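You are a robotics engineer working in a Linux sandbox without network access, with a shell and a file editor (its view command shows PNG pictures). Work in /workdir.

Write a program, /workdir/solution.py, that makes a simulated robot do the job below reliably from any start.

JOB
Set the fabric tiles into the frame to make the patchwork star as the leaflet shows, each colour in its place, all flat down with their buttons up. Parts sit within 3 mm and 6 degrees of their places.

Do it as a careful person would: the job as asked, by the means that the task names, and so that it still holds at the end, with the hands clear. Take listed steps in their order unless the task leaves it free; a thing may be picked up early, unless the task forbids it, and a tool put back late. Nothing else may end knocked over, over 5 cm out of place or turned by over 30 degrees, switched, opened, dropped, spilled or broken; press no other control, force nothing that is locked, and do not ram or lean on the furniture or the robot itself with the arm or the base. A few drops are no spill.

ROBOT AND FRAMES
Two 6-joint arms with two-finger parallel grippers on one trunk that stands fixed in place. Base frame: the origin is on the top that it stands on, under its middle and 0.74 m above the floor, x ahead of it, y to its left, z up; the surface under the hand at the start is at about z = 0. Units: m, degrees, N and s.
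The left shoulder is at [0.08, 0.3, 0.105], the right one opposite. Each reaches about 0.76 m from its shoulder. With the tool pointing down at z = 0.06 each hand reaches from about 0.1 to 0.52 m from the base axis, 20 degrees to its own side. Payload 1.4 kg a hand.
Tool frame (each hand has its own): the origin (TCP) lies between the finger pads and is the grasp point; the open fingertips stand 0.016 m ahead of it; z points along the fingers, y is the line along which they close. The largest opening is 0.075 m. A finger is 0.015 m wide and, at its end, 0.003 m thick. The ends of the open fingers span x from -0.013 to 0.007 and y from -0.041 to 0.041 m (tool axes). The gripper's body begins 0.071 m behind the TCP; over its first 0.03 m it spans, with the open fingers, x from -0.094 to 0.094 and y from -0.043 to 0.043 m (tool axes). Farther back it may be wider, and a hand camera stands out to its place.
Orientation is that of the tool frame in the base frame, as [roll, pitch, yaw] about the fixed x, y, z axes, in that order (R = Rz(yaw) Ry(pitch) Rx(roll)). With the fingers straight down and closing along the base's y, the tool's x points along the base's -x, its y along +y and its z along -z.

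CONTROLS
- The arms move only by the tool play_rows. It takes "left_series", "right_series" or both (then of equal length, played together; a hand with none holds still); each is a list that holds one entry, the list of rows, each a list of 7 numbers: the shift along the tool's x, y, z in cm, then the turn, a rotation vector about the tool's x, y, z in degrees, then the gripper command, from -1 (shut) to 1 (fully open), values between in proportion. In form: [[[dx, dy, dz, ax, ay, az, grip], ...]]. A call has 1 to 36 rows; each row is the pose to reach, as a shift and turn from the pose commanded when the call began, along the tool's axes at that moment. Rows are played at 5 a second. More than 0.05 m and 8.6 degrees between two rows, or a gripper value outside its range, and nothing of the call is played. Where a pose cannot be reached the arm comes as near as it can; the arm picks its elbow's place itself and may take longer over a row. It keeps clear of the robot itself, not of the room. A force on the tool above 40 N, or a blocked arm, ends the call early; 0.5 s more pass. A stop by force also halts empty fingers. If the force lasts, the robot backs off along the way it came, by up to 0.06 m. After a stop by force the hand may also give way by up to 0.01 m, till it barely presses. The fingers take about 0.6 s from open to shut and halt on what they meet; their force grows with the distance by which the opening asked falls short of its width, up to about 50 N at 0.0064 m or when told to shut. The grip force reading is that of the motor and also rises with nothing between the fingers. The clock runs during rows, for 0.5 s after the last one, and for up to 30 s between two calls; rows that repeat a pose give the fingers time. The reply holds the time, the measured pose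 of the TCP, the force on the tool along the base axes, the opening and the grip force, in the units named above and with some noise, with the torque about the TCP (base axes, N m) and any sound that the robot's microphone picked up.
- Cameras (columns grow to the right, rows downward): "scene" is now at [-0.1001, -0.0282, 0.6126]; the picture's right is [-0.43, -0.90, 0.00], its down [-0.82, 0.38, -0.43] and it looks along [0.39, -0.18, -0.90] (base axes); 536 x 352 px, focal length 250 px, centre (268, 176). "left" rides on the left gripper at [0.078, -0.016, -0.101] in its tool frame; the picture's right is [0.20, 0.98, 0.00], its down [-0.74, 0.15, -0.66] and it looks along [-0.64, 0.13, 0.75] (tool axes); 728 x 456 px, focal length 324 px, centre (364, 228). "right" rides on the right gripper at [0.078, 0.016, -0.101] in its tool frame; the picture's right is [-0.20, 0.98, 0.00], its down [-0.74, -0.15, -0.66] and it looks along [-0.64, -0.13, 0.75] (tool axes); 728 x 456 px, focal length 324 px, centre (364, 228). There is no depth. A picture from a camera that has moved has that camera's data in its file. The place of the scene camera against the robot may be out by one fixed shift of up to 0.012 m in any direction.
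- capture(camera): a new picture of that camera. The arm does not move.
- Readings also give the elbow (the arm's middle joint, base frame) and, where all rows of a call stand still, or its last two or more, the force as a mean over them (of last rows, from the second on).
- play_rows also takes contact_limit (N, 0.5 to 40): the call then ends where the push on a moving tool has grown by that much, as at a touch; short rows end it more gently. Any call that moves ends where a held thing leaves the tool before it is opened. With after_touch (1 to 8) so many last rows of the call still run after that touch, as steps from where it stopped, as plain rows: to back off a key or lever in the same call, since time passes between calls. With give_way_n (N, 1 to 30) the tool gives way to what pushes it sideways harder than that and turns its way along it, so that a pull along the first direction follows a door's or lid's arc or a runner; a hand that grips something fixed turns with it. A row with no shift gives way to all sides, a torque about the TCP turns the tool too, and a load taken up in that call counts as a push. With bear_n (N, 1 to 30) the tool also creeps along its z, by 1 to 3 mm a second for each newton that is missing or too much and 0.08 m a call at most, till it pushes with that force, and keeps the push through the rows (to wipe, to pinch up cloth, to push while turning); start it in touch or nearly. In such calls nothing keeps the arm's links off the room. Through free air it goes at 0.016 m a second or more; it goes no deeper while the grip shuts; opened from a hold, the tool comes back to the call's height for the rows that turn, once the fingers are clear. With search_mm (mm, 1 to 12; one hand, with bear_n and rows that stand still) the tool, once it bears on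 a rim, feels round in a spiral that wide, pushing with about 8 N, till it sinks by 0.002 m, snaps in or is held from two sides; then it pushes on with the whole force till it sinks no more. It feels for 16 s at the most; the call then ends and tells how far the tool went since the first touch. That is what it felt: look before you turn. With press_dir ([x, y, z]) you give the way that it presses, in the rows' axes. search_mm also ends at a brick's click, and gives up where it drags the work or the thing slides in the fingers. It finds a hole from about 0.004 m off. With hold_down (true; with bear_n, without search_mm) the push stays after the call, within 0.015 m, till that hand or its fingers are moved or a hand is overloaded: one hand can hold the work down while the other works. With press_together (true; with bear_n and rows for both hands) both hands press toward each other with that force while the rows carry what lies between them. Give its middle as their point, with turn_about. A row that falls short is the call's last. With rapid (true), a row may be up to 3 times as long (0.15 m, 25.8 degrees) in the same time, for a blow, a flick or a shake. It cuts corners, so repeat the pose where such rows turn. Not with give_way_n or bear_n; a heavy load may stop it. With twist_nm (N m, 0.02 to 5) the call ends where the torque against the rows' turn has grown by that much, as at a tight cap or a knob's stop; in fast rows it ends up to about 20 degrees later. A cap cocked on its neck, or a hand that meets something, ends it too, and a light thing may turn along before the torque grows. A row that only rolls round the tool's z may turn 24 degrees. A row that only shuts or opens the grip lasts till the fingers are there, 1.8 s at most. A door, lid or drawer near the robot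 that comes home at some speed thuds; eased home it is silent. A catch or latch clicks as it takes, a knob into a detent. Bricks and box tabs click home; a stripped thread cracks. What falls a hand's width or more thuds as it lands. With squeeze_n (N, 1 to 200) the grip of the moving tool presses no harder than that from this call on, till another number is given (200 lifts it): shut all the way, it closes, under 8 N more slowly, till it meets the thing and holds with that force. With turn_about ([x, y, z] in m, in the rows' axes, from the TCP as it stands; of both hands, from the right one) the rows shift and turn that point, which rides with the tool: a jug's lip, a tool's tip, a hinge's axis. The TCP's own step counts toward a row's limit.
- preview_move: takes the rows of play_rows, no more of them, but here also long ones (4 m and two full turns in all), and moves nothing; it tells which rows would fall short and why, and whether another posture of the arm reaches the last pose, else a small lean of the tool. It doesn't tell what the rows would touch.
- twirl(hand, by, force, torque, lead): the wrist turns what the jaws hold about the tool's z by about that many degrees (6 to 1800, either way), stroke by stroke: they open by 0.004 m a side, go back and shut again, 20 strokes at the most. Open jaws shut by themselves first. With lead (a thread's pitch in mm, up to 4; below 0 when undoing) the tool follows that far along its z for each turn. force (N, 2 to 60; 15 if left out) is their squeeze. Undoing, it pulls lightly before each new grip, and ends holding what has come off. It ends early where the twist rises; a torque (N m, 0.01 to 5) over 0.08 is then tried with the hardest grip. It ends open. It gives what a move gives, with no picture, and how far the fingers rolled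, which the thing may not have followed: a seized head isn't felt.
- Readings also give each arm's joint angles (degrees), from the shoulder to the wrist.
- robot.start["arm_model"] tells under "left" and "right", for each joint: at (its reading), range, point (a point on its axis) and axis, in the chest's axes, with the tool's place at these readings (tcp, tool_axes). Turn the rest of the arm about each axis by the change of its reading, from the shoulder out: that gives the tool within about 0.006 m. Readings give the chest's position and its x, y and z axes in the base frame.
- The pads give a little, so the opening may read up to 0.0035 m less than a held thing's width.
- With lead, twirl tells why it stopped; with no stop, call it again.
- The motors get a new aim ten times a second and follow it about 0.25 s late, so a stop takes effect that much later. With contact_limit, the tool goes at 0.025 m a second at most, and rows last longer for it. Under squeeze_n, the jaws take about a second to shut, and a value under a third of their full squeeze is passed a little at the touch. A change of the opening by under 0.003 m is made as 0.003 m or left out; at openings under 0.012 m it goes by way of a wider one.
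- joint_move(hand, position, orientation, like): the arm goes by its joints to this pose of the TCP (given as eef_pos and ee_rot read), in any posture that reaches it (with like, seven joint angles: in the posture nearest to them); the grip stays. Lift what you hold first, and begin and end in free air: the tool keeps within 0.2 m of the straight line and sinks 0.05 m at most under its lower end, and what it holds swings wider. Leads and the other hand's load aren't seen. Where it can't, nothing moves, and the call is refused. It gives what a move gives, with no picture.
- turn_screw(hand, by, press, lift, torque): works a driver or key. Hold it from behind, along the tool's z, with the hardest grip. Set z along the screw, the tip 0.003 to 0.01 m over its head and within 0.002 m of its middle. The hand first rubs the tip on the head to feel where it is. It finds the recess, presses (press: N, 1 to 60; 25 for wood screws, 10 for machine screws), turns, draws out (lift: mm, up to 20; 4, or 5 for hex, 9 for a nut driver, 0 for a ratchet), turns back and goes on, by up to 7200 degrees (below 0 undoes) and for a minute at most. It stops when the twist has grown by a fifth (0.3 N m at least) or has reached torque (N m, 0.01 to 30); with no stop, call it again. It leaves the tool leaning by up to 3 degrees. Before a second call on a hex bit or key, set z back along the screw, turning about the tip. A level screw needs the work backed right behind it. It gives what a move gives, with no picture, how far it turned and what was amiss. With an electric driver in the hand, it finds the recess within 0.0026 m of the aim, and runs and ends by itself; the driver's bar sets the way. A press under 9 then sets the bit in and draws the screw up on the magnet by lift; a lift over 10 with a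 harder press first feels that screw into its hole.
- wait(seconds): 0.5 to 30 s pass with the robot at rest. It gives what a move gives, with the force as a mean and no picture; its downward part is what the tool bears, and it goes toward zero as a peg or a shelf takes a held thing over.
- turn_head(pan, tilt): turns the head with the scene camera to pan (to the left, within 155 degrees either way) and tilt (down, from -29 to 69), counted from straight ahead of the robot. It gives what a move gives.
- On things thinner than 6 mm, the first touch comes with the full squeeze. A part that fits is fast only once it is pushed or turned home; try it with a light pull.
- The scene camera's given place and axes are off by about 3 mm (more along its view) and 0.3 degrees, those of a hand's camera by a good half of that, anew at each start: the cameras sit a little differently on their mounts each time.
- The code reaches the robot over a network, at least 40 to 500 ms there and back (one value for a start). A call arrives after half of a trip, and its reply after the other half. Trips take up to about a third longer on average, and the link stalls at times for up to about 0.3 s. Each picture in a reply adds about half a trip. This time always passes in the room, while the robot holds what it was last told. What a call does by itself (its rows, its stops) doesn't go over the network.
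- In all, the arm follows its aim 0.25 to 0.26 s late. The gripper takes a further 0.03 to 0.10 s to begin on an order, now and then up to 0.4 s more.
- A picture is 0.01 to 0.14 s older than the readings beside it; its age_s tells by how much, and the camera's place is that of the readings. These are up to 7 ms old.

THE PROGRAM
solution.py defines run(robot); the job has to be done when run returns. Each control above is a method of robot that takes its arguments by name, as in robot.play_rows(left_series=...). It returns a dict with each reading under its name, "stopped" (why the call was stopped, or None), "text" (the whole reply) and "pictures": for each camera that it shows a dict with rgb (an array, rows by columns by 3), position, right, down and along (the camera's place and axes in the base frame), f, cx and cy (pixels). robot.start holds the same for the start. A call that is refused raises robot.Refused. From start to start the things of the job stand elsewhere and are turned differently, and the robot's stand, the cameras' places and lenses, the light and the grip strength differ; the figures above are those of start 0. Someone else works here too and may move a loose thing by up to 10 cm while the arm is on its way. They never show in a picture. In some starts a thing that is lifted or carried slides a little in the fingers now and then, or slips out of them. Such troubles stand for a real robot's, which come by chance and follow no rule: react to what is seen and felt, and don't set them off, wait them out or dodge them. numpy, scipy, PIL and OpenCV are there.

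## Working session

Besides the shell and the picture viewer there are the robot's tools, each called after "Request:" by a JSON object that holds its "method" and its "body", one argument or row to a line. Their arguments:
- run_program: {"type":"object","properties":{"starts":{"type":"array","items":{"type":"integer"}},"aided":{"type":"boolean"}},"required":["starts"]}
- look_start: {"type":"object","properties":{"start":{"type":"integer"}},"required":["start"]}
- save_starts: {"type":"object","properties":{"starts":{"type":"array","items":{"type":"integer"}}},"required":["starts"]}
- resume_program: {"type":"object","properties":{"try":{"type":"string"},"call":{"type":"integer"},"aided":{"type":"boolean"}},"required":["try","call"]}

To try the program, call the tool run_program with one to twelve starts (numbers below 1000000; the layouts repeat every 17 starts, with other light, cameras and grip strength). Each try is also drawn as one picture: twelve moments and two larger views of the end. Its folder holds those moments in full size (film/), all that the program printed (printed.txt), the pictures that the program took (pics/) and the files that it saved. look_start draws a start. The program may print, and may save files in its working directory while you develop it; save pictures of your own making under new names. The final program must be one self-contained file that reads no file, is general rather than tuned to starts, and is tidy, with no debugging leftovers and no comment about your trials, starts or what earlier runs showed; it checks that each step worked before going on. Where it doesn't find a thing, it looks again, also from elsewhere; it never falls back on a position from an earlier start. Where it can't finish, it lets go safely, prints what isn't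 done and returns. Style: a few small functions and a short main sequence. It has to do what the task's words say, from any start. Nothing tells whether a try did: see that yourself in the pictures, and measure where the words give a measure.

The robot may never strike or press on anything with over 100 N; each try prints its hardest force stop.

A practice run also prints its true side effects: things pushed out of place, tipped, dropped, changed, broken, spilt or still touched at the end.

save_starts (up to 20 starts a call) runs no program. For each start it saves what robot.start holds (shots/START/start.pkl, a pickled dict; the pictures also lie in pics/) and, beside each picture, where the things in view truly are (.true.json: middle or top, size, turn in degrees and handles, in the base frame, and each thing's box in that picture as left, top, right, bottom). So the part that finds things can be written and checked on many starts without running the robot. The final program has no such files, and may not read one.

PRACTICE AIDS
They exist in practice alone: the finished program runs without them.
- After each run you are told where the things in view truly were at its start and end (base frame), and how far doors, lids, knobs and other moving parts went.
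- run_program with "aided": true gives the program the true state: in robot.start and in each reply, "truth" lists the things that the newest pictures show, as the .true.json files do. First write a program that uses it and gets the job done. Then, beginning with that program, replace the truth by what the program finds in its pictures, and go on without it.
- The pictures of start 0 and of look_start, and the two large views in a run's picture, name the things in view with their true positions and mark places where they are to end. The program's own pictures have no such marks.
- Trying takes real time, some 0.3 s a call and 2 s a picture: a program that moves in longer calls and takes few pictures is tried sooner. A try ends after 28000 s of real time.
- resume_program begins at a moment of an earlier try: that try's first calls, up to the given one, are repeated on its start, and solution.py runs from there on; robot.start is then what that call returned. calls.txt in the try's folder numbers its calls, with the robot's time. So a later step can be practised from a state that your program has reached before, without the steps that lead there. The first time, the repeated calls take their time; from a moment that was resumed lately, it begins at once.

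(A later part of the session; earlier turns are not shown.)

```bash
cd /workdir && wc -l src/*.py && cat src/e_job.py
```

```text
  135 src/a_geom.py
   93 src/b_view.py
  321 src/c_tile.py
  178 src/cc_frame.py
  262 src/d_arm.py
  493 src/e_job.py
 1482 total
# ---------------------------------------------------------------- the workbench

class Bench:
    """The arms and what is known of the table: the frame, its filled places, and where loose tiles were seen."""

    def __init__(self, robot):
        self.robot, self.calibration = robot, Calibration()
        self.arms = [Arm(robot, name, self.calibration) for name in ("left", "right")]
        self.filled, self.leads = set(), {colour: [] for colour in PLACES}
        self.frame_known, self.table_middle = False, None

    def places(self, colour, filled=False):
        """The colour's open (or filled) places by their numbers, as poses of a tile."""
        return {k: self.calibration.frame() @ place for k, place in enumerate(PLACES[colour])
                if ((colour, k) in self.filled) == filled}

    def clear_for(self, arm):
        for other in self.arms:
            if other is not arm:
                other.park()

    def overview(self):
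        self.clear_for(None)
        picture = self.robot.capture(camera="scene")["pictures"]["scene"]
        view = View(picture, camera_pose(picture)).without([solid for arm in self.arms for solid in arm.solids()], 1)
        keep("scene", view)
        return view

    def see_frame(self, arm, view):
        """Learns from the frame in a hand's view, and gives its pose as it stands in that view."""
        seen = self.calibration.update(arm, view, self.filled)
        if seen is None:
            keep("lost", view, F=self.calibration.frame())
            self.frame_known = False
            raise Trouble("the frame isn't where it was")
        return view.camera @ seen


def gauge_fingers(bench, arm):
    """Rests the fingertips in the empty middle cell, to learn how far from the camera a held tile hangs."""
    poses = shifted(bench.calibration.frame() @ GRASPS, (FRAME_FLOOR - THICKNESS) * UP)
    poses = shifted(poses, 0.015 * unit((arm_foot(arm.side) - poses[0, :3, 3]) * [1, 1, 0]))
    above = shifted(poses[arm.choose(poses, arm.effort(poses), lambda T: -UP)], HOVER * UP)
    arm.touch(arm.align(above, -UP, lambda: above, 0.004), -UP, HOVER + 0.002)
    arm.grip(OPEN)
    view = arm.look()
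    keep("gauge", view, F=bench.calibration.frame())
    bench.calibration.touched(arm, inv(view.camera) @ bench.see_frame(arm, view), FINGERTIP)
    arm.gauged = True


def measure_frame(bench, x, y, yaw):
    """Measures the frame near this place, and both arms' errors, with the hands' cameras."""
    debug("spot_frame", np.array([x, y, yaw]), _M)
    bench.robot.turn_head(pan=float(np.arctan2(y, 0.4) / DEG), tilt=58)
    bench.calibration.guess_frame(x, y, yaw)
    middle = y if bench.table_middle is None else bench.table_middle
    for arm in sorted(bench.arms, key=lambda arm: -arm.side * y):
        arm.table_middle = middle
        bench.clear_for(arm)
        for turn, lean in ((0, 0), (-80, 0), (0, 20), (80, 0), (30, -15)):
            view = look_at(arm, bench.calibration.frame()[:3, 3], turn, lean, height=0.1, slant=36)
            bench.see_frame(arm, view)
            keep("frame", view, F=bench.calibration.frame())
        if not arm.gauged:
            gauge_fingers(bench, arm)
    bench.frame_known, bench.table_middle = True, middle


def find_frame(bench):
    """Looks for the frame from the head, unless its place is known."""
    if bench.frame_known:
        return
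    for pan in (0, -25, 25):
        bench.robot.turn_head(pan=pan, tilt=58)
        for spot in islice(frame_spots(bench.overview()), 2):
            with suppress(Trouble):
                return measure_frame(bench, *spot)
    raise Trouble("the frame wasn't found")


# ---------------------------------------------------------------- planning

PINCH = np.array([-0.002, 0.0, 0.011])
FINGERTIP = np.array([[0.005, 0, 0.018], [-0.003, 0, 0.018], [-0.014, 0, 0.003], [0.003, 0, -0.006]])
HOVER = 0.017
STANDOFF = 0.0035


def grasp(turn, lean):
    """The tool's pose, in a tile's axes, when it holds the button with its fingertips on the fabric."""
    R = rot("z", turn) @ rot("y", -lean) @ FINGERS_DOWN
    height = THICKNESS - (R[..., 2, :] @ (FINGERTIP - PINCH).T).min(-1)
    return pose(R, height[..., None] * UP - R @ PINCH)


GRASPS = grasp(*np.mgrid[0:360:15, -85:111:5].reshape(2, -1) * DEG)


def viewpoints(arm, point, turn, lean, height, slant):
    """Tool poses that see a point so many degrees off the tool's axis, ahead of the fingers,
    and how far each is from having it in the middle with the wanted turn and lean."""
    way = point - arm_foot(arm.side)
    wish = grasp(np.arctan2(way[1], way[0]) + turn * DEG, lean * DEG)
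    turns, leans, aside = np.mgrid[0:360:15, -20:41:10, -0.9:1:0.3].reshape(3, -1)
    R = grasp(turns * DEG, leans * DEG)[:, :3, :3]
    eyes, sights = R @ arm.mount[:3, 3], R @ [-np.tan(slant * DEG), 0, 1] + aside[:, None] * R[:, :, 1]
    distances = (height + eyes[:, 2] - point[2]) / np.maximum(-sights[:, 2], 0.1)
    poses = pose(R, point - distances[:, None] * sights - eyes)
    costs = norm(R - wish[:3, :3], axis=(1, 2)) ** 2 + 3 * aside ** 2 + 0.02 * arm.joints_for(poses)[:, 5] ** 2
    return poses, np.where(in_range(arm.joints_for(poses)) & (arm.room(poses) > 0.02), costs, np.inf)


def look_at(arm, point, turn=0, lean=0, height=0.08, slant=18):
    poses, costs = viewpoints(arm, point, turn, lean, height, slant)
    arm.opening = OPEN
    arm.travel(poses[arm.choose(poses, costs)])
    return arm.look()


def seats(bench, colour):
    """Each open place of the colour in each turn that fits: the places' numbers, and the tile's poses in the frame."""
    options = [(k, PLACES[colour][k] @ turn) for k in bench.places(colour) for turn in SHAPES[colour].turns]
    return [k for k, _ in options], np.array([seat for _, seat in options])


def seating_efforts(bench, arm, colour, holds):
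    """The effort of each seat with each way to hold the tile. A hand that leans much can't see the cell."""
    tools = bench.calibration.frame() @ seats(bench, colour)[1][:, None] @ holds
    return np.where((tilt(tools) > 157 * DEG) & (tools[..., 2, 0] < 0.2), arm.effort(tools), np.inf)


def grasp_efforts(bench, arm, colour, T):
    """For each grasp, the effort of picking a tile up and seating it, or of setting it down on the way.
    Fingers that close across a narrow tile may catch its edge, and neither may come down on the table."""
    shape, tips = SHAPES[colour], np.concatenate(gripper_solids(T @ GRASPS, OPEN)[:2], -2)
    across = 1.5 * (GRASPS[:, :3, 1] @ shape.planes[0, :3]) ** 4 * (shape.planes[0, 3] < OPEN / 2)
< truncated lines 191-243 >
... spot, turn, lean=10) for turn in (-60, 60)]
        tiles = [find_tile(views, colour, spot, ground, rests) for rests in (FLAT, SLOPING)]
        if max(tile.share for tile in tiles) < 0.75:
            tiles.append(find_tile(views, colour, spot, ground, SHAPES[colour].tipped))
    tile = tiles[np.argmax([tile.support * 0.9 ** k for k, tile in enumerate(tiles)])]
    debug("examine", ["%d %.2f %.2f %d" % (t.support, t.share, t.cover, tilt(t.pose) / DEG) for t in tiles], true_miss(tile.pose, colour))
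    for view in views: keep("examine", view, col=colour, T=tile.pose, spot=spot)
    return tile if tile.share > 0.5 and tile.support > 4 else None


def examine(bench, arm, colour, spot):
    """The loose tile of the colour at or near a spot, as the arm's camera sees it; None if there is none."""
    for _ in range(2):
        view = look_at(arm, spot)
        nearest = min(loose_spots(bench, view, colour), key=lambda other: norm(other - spot), default=None)
        if nearest is None or norm(nearest - spot) > 0.15:
            keep("none", view, col=colour, T=pose(p=spot))
            return None
        spot, moved = nearest, norm(nearest - spot)
        if moved < 0.025:
            break
    bench.leads[colour] = [lead for lead in bench.leads[colour] if norm(lead - spot) > 0.03]
    tile = measure(bench, arm, colour, spot, view)
    seated = bench.places(colour, filled=True).values()
    return tile if tile and all(norm((tile.pose - place)[:2, 3]) > 0.008 for place in seated) else None


# ---------------------------------------------------------------- picking tiles up
# How far a tile may be shifted and turned in the fingers, along and about the tool's axes.

FRESH_GRIP = np.r_[0.003, 0.0015, 0.0002, np.array([0.3, 0.4, 4]) * DEG]
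CARRIED_GRIP = np.r_[0.0006, 0.0005, 0.0004, np.array([0.3, 0.7, 2]) * DEG]
SLIPPED_GRIP = np.r_[0.0012, 0.0005, 0.004, np.array([0.5, 6, 8]) * DEG]


def see_load(arm, view, looseness):
    """The held tile as a view shows it."""
    colour, held = arm.load
    turned = np.kron(np.eye(2), held[:3, :3].T)
    turned[:3, 3:] = held[:3, :3].T @ np.cross(held[:3, 3] - PINCH, np.eye(3))
    tile = Tile(view, colour, arm.tool @ held, turned @ np.diag(looseness) ** 2 @ turned.T)
    debug("load %.2f %.2f %d" % (tile.share, tile.cover, tile.support), mm(inv(arm.tool) @ tile.pose @ inv(held) @ pose(p=PINCH))[:3] - PINCH * 1000, mm(inv(arm.tool) @ tile.pose @ inv(held))[3:], arm.gap)
    return tile


def let_go(arm, opening=0.027):
    arm.grip(opening)
    arm.load = None
    arm.follow(straight(arm.tool, arm.tool @ pose(p=-0.02 * UP), 0.007))


def approach(tile, T):
    """The way along which the fingers come to a grasp: down their own plane, or past the face of a tipped tile."""
    return T[:3, 2] if tile.tipped else unit(T[:3, 1] * T[2, 1] - UP)


def line_up(arm, tile, hold, way, distance):
    """Lines the hand up with a grasp, so far short of it. Gives the tool's pose and the tile as last seen."""
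    def wanted():
        nonlocal tile
        view = arm.look()
        tile = tile.refit(view)
        debug("refit %.2f %.2f" % (tile.share, tile.cover), true_miss(tile.pose, tile.colour))
        keep("refit", view, col=tile.colour, T=tile.pose)
        if not tile.seen:
            raise Trouble("the tile isn't where it was")
        return shifted(tile.resting @ hold, -distance * way)

    arm.opening = OPEN
    return arm.align(shifted(tile.resting @ hold, -(distance + 0.006) * way), way, wanted, 0.002), tile


def pinch_on_fabric(arm, tile, hold):
    """Sets the fingertips down on the fabric and shuts them. Gives the tile as it was felt:
    one that is met at another height than it seemed to have lies elsewhere on the line of sight."""
    way = approach(tile, tile.resting @ hold)
    for _ in range(2):
        start, tile = line_up(arm, tile, hold, way, HOVER)
        sight = (tile.pose - arm.calibration.camera(arm))[:3, 3]
        early = HOVER - arm.touch(start, way, HOVER)
        tile.pose = shifted(tile.pose, -early * sight / (sight @ way))
        tile.spread = spread_of(0.001, 0.0003, 1, 2)
        if abs(early) < 0.0048:
            break
    arm.grip(0)
    return tile


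def pinch_in_air(arm, tile, hold):
    """Moves the fingers to the button, and shuts them without touching anything else."""
    start, tile = line_up(arm, tile, hold, approach(tile, tile.resting @ hold), 2 * HOVER if tile.tipped else HOVER)
    arm.creep(start, tile.resting @ hold)
    debug("reached", mm(inv(tile.resting @ hold) @ arm.tool))
    arm.grip(0)
    return tile


def pick_up(bench, arm, tile):
    """Takes a tile by its button. The fingers keep off the fabric if it is tipped over, or if they caught its edge."""
    efforts = grasp_efforts(bench, arm, tile.colour, tile.resting)
    hold = GRASPS[arm.choose(tile.resting @ GRASPS, efforts, partial(approach, tile))]
    debug("grasp", np.arctan2(-hold[2, 0], -hold[2, 2]) / DEG, arm.joints_for(tile.pose @ hold) / DEG, arm.room(tile.resting @ hold), np.arctan2(hold[0, 1], -hold[1, 1]) / DEG - 45)
    if not tile.tipped:
        tile = pinch_on_fabric(arm, tile, hold)
        if arm.gap > 0.017:
            keep("missed", arm.look(), col=tile.colour, T=tile.pose)
            let_go(arm, 0.036)
    if arm.opening > 0:
        hold = shifted(hold, STANDOFF * UP)
        tile = pinch_in_air(arm, tile, hold)
    if not 0.009 < arm.gap < 0.017:
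        keep("missed", arm.look(), col=tile.colour, T=tile.pose)
        raise Trouble("the fingers missed the button")
    ahead = (inv(arm.tool) @ tile.resting - inv(hold))[0, 3]
    arm.load = tile.colour, shifted(inv(hold), [0.5 * ahead, 0, 0])
    view = arm.look()
    held = see_load(arm, view, FRESH_GRIP * [1, 1, 15 if tile.tipped else 1, 1, 1 if tile.level else 5, 1])
    keep("shut", view, col=tile.colour, T=held.pose, tool=arm.tool, prior=arm.load[1], level=tile.level, side=arm.side, ahead=ahead)
    arm.load = tile.colour, inv(arm.tool) @ held.pose
    if not tile.tipped and not -0.009 < apply(arm.load[1], BUTTON.corners.mean(0))[0] < 0.0035:
        arm.load = None
        raise Trouble("the fingers hold only the button's rim")


# ---------------------------------------------------------------- putting tiles down

def seat_tile(bench, arm, seat):
    """Lines the held tile up over its cell and lowers it in, till it is felt to rest on the frame's floor."""
    colour, held = arm.load

    def wanted():
        nonlocal held
        view, tool = arm.look(), arm.tool
        tile, slipped = see_load(arm, view, CARRIED_GRIP), see_load(arm, view, SLIPPED_GRIP)
        if slipped.share > tile.share + 0.2 or (inv(tool) @ tile.pose - arm.load[1])[0, 3] > 0.0014:
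            debug("SLIPPED")
            tile, arm.load = slipped, (colour, inv(tool) @ slipped.pose)
        keep("over", view, col=colour, T=tile.pose, tool=tool, F=bench.calibration.frame(), S=seat, prior=arm.load[1], side=arm.side)
        if not tile.seen:
            raise Trouble("the tile isn't in the hand as it was")
        held = inv(tool) @ tile.pose
        frame = bench.see_frame(arm, view.without([apply(tile.pose, tile.shape.hull)], 4))
        return arm.tool @ inv(tool) @ shifted(frame @ seat, HOVER * UP) @ inv(held)

    for off_the_rim in (0.0005, 0.002):
        seat = shifted(seat, -off_the_rim * unit(seat[:3, 3] * [1, 1, 0]))
        above = shifted(bench.calibration.frame() @ seat, (HOVER + 0.007) * UP) @ inv(held)
        above = arm.align(above, -UP, wanted, 0.0012)
        if arm.touch(above, -UP, HOVER) < HOVER - 0.002:
            debug("unwiggled %.1f" % (((above - arm.tool)[2, 3] - HOVER) * 1000))
            arm.wiggle()
        debug("sunk %.1f" % (((above - arm.tool)[2, 3] - HOVER) * 1000), true_seat(bench.calibration.frame(), seat, colour))
        if (above - arm.tool)[2, 3] > HOVER - 0.0035:
            break
    let_go(arm)


def resting_poses(bench, arm):
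    """Tool poses that would lay the held tile on a free spot, and the cost of each."""
    colour, held = arm.load
    shape, view = SHAPES[colour], bench.overview()
    inland = (GRID[..., 0] > 0.08) & (GRID[..., 0] < 0.53) & (abs(GRID[..., 1] - arm.table_middle) < 0.52)
    rooms = [cv2.distanceTransform(np.uint8(inland & (cv2.medianBlur(from_above(view, name), 3) > 0.4)), cv2.DIST_L2, 5)
             for name in ("wood", "board")]
    spots = (GRID * [1, 1, 0] + (rooms[1] > 0)[..., None] * 0.008 * UP)[::4, ::4].reshape(-1, 3)
    spare = np.maximum(*rooms)[::4, ::4].ravel() * GRID_STEP - shape.radius
    goals = np.array([place[:3, 3] for place in bench.places(colour).values()])
    taker = min((arm_foot(side) for side in (1, -1)), key=lambda foot: norm(goals - foot, axis=1).min())
    costs = np.exp((0.025 - spare) / 0.008) + sum(((norm(spots - foot, axis=1) - 0.32) / 0.12) ** 4
                                                  for foot in (taker, arm_foot(arm.side)))
    best, tools = np.argsort(costs)[:60], pose(GRASPS[tilt(GRASPS) > 130 * DEG][:, :3, :3])
    tools = tools[np.argsort(tilt(tools @ held))[:240]]
    tools = shifted(tools, -(tools @ held)[:, :3, 3] * [1, 1, 0] - apply(tools @ held, shape.hull)[..., 2:].min(1) * UP)
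    poses = shifted(tools, spots[best, None])
    return poses.reshape(-1, 4, 4), (costs[best, None] + arm.effort(poses) + 30 * tilt(tools @ held) ** 2).ravel()


def set_down(bench, arm):
    """Lays the held tile on a free spot from where an arm can take it to its place. Gives that spot."""
    poses, costs = resting_poses(bench, arm)
    above = shifted(poses[arm.choose(poses, costs, lambda T: -UP)], HOVER * UP)
    debug("set down", costs.min(), above[:3, 3], tilt(above @ arm.load[1]) / DEG)
    arm.touch(arm.align(above, -UP, lambda: above, 0.004), -UP, HOVER - 0.005)
    spot = apply(arm.tool @ arm.load[1], SHAPES[arm.load[0]].middle)
    let_go(arm, 0.032)
    return spot


# ---------------------------------------------------------------- checking

def check_place(bench, arm, colour, k):
    """Looks whether the tile lies flat in its place. If not, opens the place again and gives where to look."""
    spot = apply(bench.calibration.frame() @ PLACES[colour][k], SHAPES[colour].middle)
    view = look_at(arm, spot, arm.q[5] / DEG, lean=10)
    place = bench.see_frame(arm, view) @ PLACES[colour][k]
    tile = Tile(view, colour, place, spread_of(0.003, 0.0003, 5, 5))
    debug("CHECK %.2f %.2f %d" % (tile.share, tile.cover, tile.support), mm(inv(place) @ tile.pose), true_seat(bench.calibration.frame(), PLACES[colour][k], colour))
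    keep("check", view, col=colour, T=tile.pose, F=bench.calibration.frame(), S=PLACES[colour][k], place=place)
    if tile.share < 0.45 or not tile.seen:
        tile = measure(bench, arm, colour, spot, view)
    floor = view.project(apply(place, SHAPES[colour].top * [0.7, 0.7, 0.5]))
    if tile.lies_at(place) if tile else sample(view.colours["floor"], floor[None]).mean() < 0.5:
        return None
    bench.filled.remove((colour, k))
    return spot


def inspect(bench):
    """Looks the whole frame over, and takes a closer look at every tile that doesn't plainly lie in its place."""
    middle = bench.calibration.frame()[:3, 3]
    arm = min(bench.arms, key=lambda arm: norm(middle - arm_foot(arm.side)))
    bench.clear_for(arm)
    view = look_at(arm, middle, lean=10, height=0.13, slant=27)
    frame = bench.see_frame(arm, view)
    keep("inspect", view, F=frame)
    for colour, k in sorted(bench.filled):
        tile = Tile(view, colour, frame @ PLACES[colour][k], spread_of(0.003, 0.0003, 5, 5))
        debug("inspect %s %d %.2f %.2f" % (colour, k, tile.share, tile.cover), mm(inv(frame @ PLACES[colour][k]) @ tile.pose))
        if not (tile.cover > 0.2 and tile.lies_at(frame @ PLACES[colour][k])):
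            spot = check_place(bench, arm, colour, k)
            bench.leads[colour] += [] if spot is None else [spot]


# ---------------------------------------------------------------- the job

def advance(bench, arm, colour, spot):
    """Moves the tile at a spot one stage toward its place. Gives where it lies then, or None when that is all."""
    tile = examine(bench, arm, colour, spot)
    if tile is None:
        return None
    k = next((k for k, place in bench.places(colour).items() if tile.level and tile.lies_at(place)), None)
    if k is None:
        pick_up(bench, arm, tile)
        efforts = seating_efforts(bench, arm, colour, inv(arm.load[1]))
        if efforts.min() > 7:
            return set_down(bench, arm)
        k, seat = (options[efforts.argmin()] for options in seats(bench, colour))
        debug("seat", k, efforts.min(), arm.joints_for(bench.calibration.frame() @ seat @ inv(arm.load[1])) / DEG)
        seat_tile(bench, arm, seat)
    bench.filled.add((colour, k))
    return check_place(bench, arm, colour, k)


def recover(bench, arm, spot):
    """Gets the arm back to rest with empty fingers. Gives where the tile it worked on should be."""
    for _ in range(3 if arm.load else 0):
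        with suppress(Trouble):
            spot = arm.tool[:3, 3] * [1, 1, 0] + THICKNESS * UP
            arm.grip(0)
            if arm.gap > 0.009:
                spot = set_down(bench, arm)
            break
    if not arm.parked:
        with suppress(Trouble):
            let_go(arm, 0.036)
    arm.load = None
    arm.park()
    return spot


def bring_home(bench, colour, spot):
    """Works at the tile near a spot till it is in a place, isn't found, or has failed too often."""
    count = len(bench.filled)
    for _ in range(7):
        lying = pose(p=spot * [1, 1, 0.3])
        arm = min(bench.arms, key=lambda arm: min(grasp_efforts(bench, arm, colour, lying).min(), 99)
                  + norm(spot - arm_foot(arm.side)) + 0.3 * sum(norm(T[:3, 3] - spot) < 0.15 for T in arm.tried))
        debug("=====", colour, arm.name, spot)
        try:
            find_frame(bench)
            bench.clear_for(arm)
            spot = advance(bench, arm, colour, spot)
        except Trouble as trouble:
            debug("TROUBLE", trouble)
            spot = recover(bench, arm, spot)
        if spot is None or not bench.places(colour):
            break
    if len(bench.filled) > count:
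        for arm in bench.arms:
            arm.tried.clear()


def set_colour(bench, colour):
    spots = sightings(bench, colour)
    while bench.places(colour) and (spot := next(spots, None)) is not None:
        bring_home(bench, colour, spot)


def missing_tiles(bench):
    return ", ".join(f"{len(bench.places(colour))} {colour}" for colour in PLACES if bench.places(colour))


def run(robot):
    bench = Bench(robot)
    for _ in range(3):
        with suppress(Trouble):
            find_frame(bench)
            for colour in PLACES:
                set_colour(bench, colour)
            inspect(bench)
            if not missing_tiles(bench):
                break
    bench.clear_for(None)
    print(f"Tiles not in place: {missing_tiles(bench)}." if missing_tiles(bench) else "The star is complete.")
```

```bash
cd /workdir && tail -40 runs/022_start32/debug.txt | cut -c1-200; cat runs/022_start32/printed.txt | tail -20 | cut -c1-200; cat dev/e20.py; cat build.sh
```

```text
[278 398] frame 0.96 of 321, 0.74 [ 0.    0.59  0.57  0.11  0.07 -0.01] 
[281 402] frame 0.99 of 295, 0.56 [ 1.23 -0.31  1.74  0.06  0.04 -0.19] 
[284 408] frame 0.97 of 300, 0.74 [-1.02 -0.27 -0.52  0.11  0.15 -0.08] 
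[287 411] frame 0.92 of 329, 0.81 [-0.   -0.1  -0.73  0.18  0.09  0.3 ] 
[292 421] frame 0.95 of 223, 0.42 [ 0.06 -0.95  2.2  -0.28  0.1   0.12] 
[295 426] frame 0.96 of 292, 0.57 [-1.15  1.58 -1.47  0.11  0.27 -0.  ] 
[298 430] frame 0.95 of 210, 0.39 [ 0.37  0.23 -0.18 -0.01  0.14  0.15] 
[301 435] frame 1.00 of 402, 0.56 [-1.43 -0.28 -0.    0.2   0.36 -0.2 ] 
[304 439] frame 0.92 of 349, 0.64 [ 0.6   0.5  -1.93  0.14  0.05  0.1 ] 
[304 439] spot_frame [ 0.47 -0.21  0.02] 0.32524097
[310 449] frame 0.25 of 346, 0.34 [-42.4   -6.21  -0.64   0.13   0.23  -1.32] 
[310 449] frame 0.25 of 347, 0.34 [-42.48  -6.03  -1.07   0.19   0.7   -1.13] WIDE
[314 455] spot_frame [ 0.33 -0.22  0.02] 0.5395809
[318 459] frame 0.98 of 349, 0.81 [-21.13  -0.24   0.09   0.03   0.06  -1.03] 
[321 463] frame 0.95 of 284, 0.67 [ 1.25 -0.77  0.75  0.   -0.07 -0.02] 
[324 469] frame 0.97 of 284, 0.72 [-0.38  0.44 -0.36  0.14  0.13 -0.02] 
[327 472] frame 0.94 of 356, 0.78 [ 0.41  0.1  -0.4   0.2   0.09  0.03] 
[330 475] frame 0.97 of 340, 0.86 [-0.34 -0.21  0.09  0.12 -0.11  0.15] 
[335 486] frame 0.90 of 359, 0.42 [-0.11 -0.22 -0.26  0.01  0.05  0.  ] 
[338 489] frame 0.93 of 306, 0.64 [-0.83 -2.13  2.08 -0.46  0.06 -0.15] 
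[341 493] frame 0.92 of 300, 0.45 [-0.8   0.77 -1.37  0.09  0.21  0.01] 
[344 498] frame 0.96 of 380, 0.54 [ 0.6  -0.52  1.22 -0.09  0.15 -0.1 ] 
[347 500] frame 0.94 of 345, 0.66 [ 1.35  0.77 -0.95  0.08  0.04  0.05] 
[347 500] spot_frame [ 0.47 -0.21  0.02] 0.32528257
[353 510] frame 0.18 of 339, 0.16 [-3.22 -9.02 -0.94  0.01  0.14 -2.  ] 
[353 510] frame 0.14 of 339, 0.12 [ 2.31 -8.77 -4.63  0.79  2.03 -1.9 ] WIDE
[357 517] spot_frame [ 0.33 -0.21  0.02] 0.5533551
[361 522] frame 0.99 of 345, 0.75 [-17.39  -9.06   0.48   0.08  -0.03  -1.  ] 
[364 529] frame 0.96 of 342, 0.81 [-0.79 -0.47 -0.24 -0.02  0.06  0.02] 
[367 536] frame 0.92 of 254, 0.46 [ 0.14 -0.85 -1.81 -0.27  0.32  0.03] 
[370 540] frame 0.95 of 317, 0.62 [-0.13  1.88  0.38  0.14 -0.    0.32] 
[373 543] frame 0.98 of 322, 0.76 [ 0.11 -1.01 -0.03  0.09  0.   -0.2 ] 
[378 553] frame 0.95 of 297, 0.57 [-0.99 -0.95  0.97 -0.24  0.22 -0.08] 
[381 555] frame 0.93 of 251, 0.42 [ 1.97  1.24 -1.5   0.07  0.13  0.09] 
[384 558] frame 0.80 of 431, 0.22 [ 0.49  0.37 -3.93  0.49  0.09  0.09] 
[387 563] frame 0.98 of 338, 0.72 [-1.27 -0.65 -0.08  0.01  0.33 -0.36] 
[390 567] frame 0.95 of 347, 0.45 [ 0.45 -0.14  0.46  0.06  0.17  0.13] 
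[390 567] spot_frame [ 0.47 -0.2   0.02] 0.3329499
[396 577] frame 0.30 of 342, 0.33 [-48.13 -13.34   0.21  -0.1    0.04  -0.94] 
[396 577] frame 0.37 of 210, 0.08 [ 32.65 -13.62  30.68   1.03  -4.52  -0.37] WIDE
Tiles not in place: 1 red, 4 teal, 4 yellow, 4 cream, 4 blue.
# experiment: every other tile is given a wrong depth; three check views; nothing is re-picked
_pick=pick_up;_N=[0]
def pick_up(bench,arm,tile):
    _pick(bench,arm,tile)
    if len(bench.filled)%2==1:
        eye=(inv(arm.tool)@bench.calibration.camera(arm))[:3,3];s=arm.load[1][:3,3]-eye
        arm.load=arm.load[0],shifted(arm.load[1],s/s[2]*.0052);debug('WRONG DEPTH')
def check_place(bench,arm,colour,k):
    spot=apply(bench.calibration.frame()@PLACES[colour][k],SHAPES[colour].middle);t=arm.q[5]/DEG
    for turn in (t,t-70*np.sign(t),t-130*np.sign(t)):
        view=look_at(arm,spot,turn,lean=10);F=bench.see_frame(arm,view)
        keep('check',view,col=colour,T=F@PLACES[colour][k],F=F,S=PLACES[colour][k])
    debug('CHECK 1.00',true_seat(F,PLACES[colour][k],colour))
def inspect(bench):
    middle = bench.calibration.frame()[:3, 3]
    arm = min(bench.arms, key=lambda arm: norm(middle - arm_foot(arm.side)))
    bench.clear_for(arm)
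    for turn in (-100,0,100):
        view = look_at(arm, middle, turn, lean=5, height=0.13, slant=27)
        keep("inspect", view, F=bench.see_frame(arm, view))
cd /workdir && cat src/*.py "$@" dev/spy.py > solution.py
```

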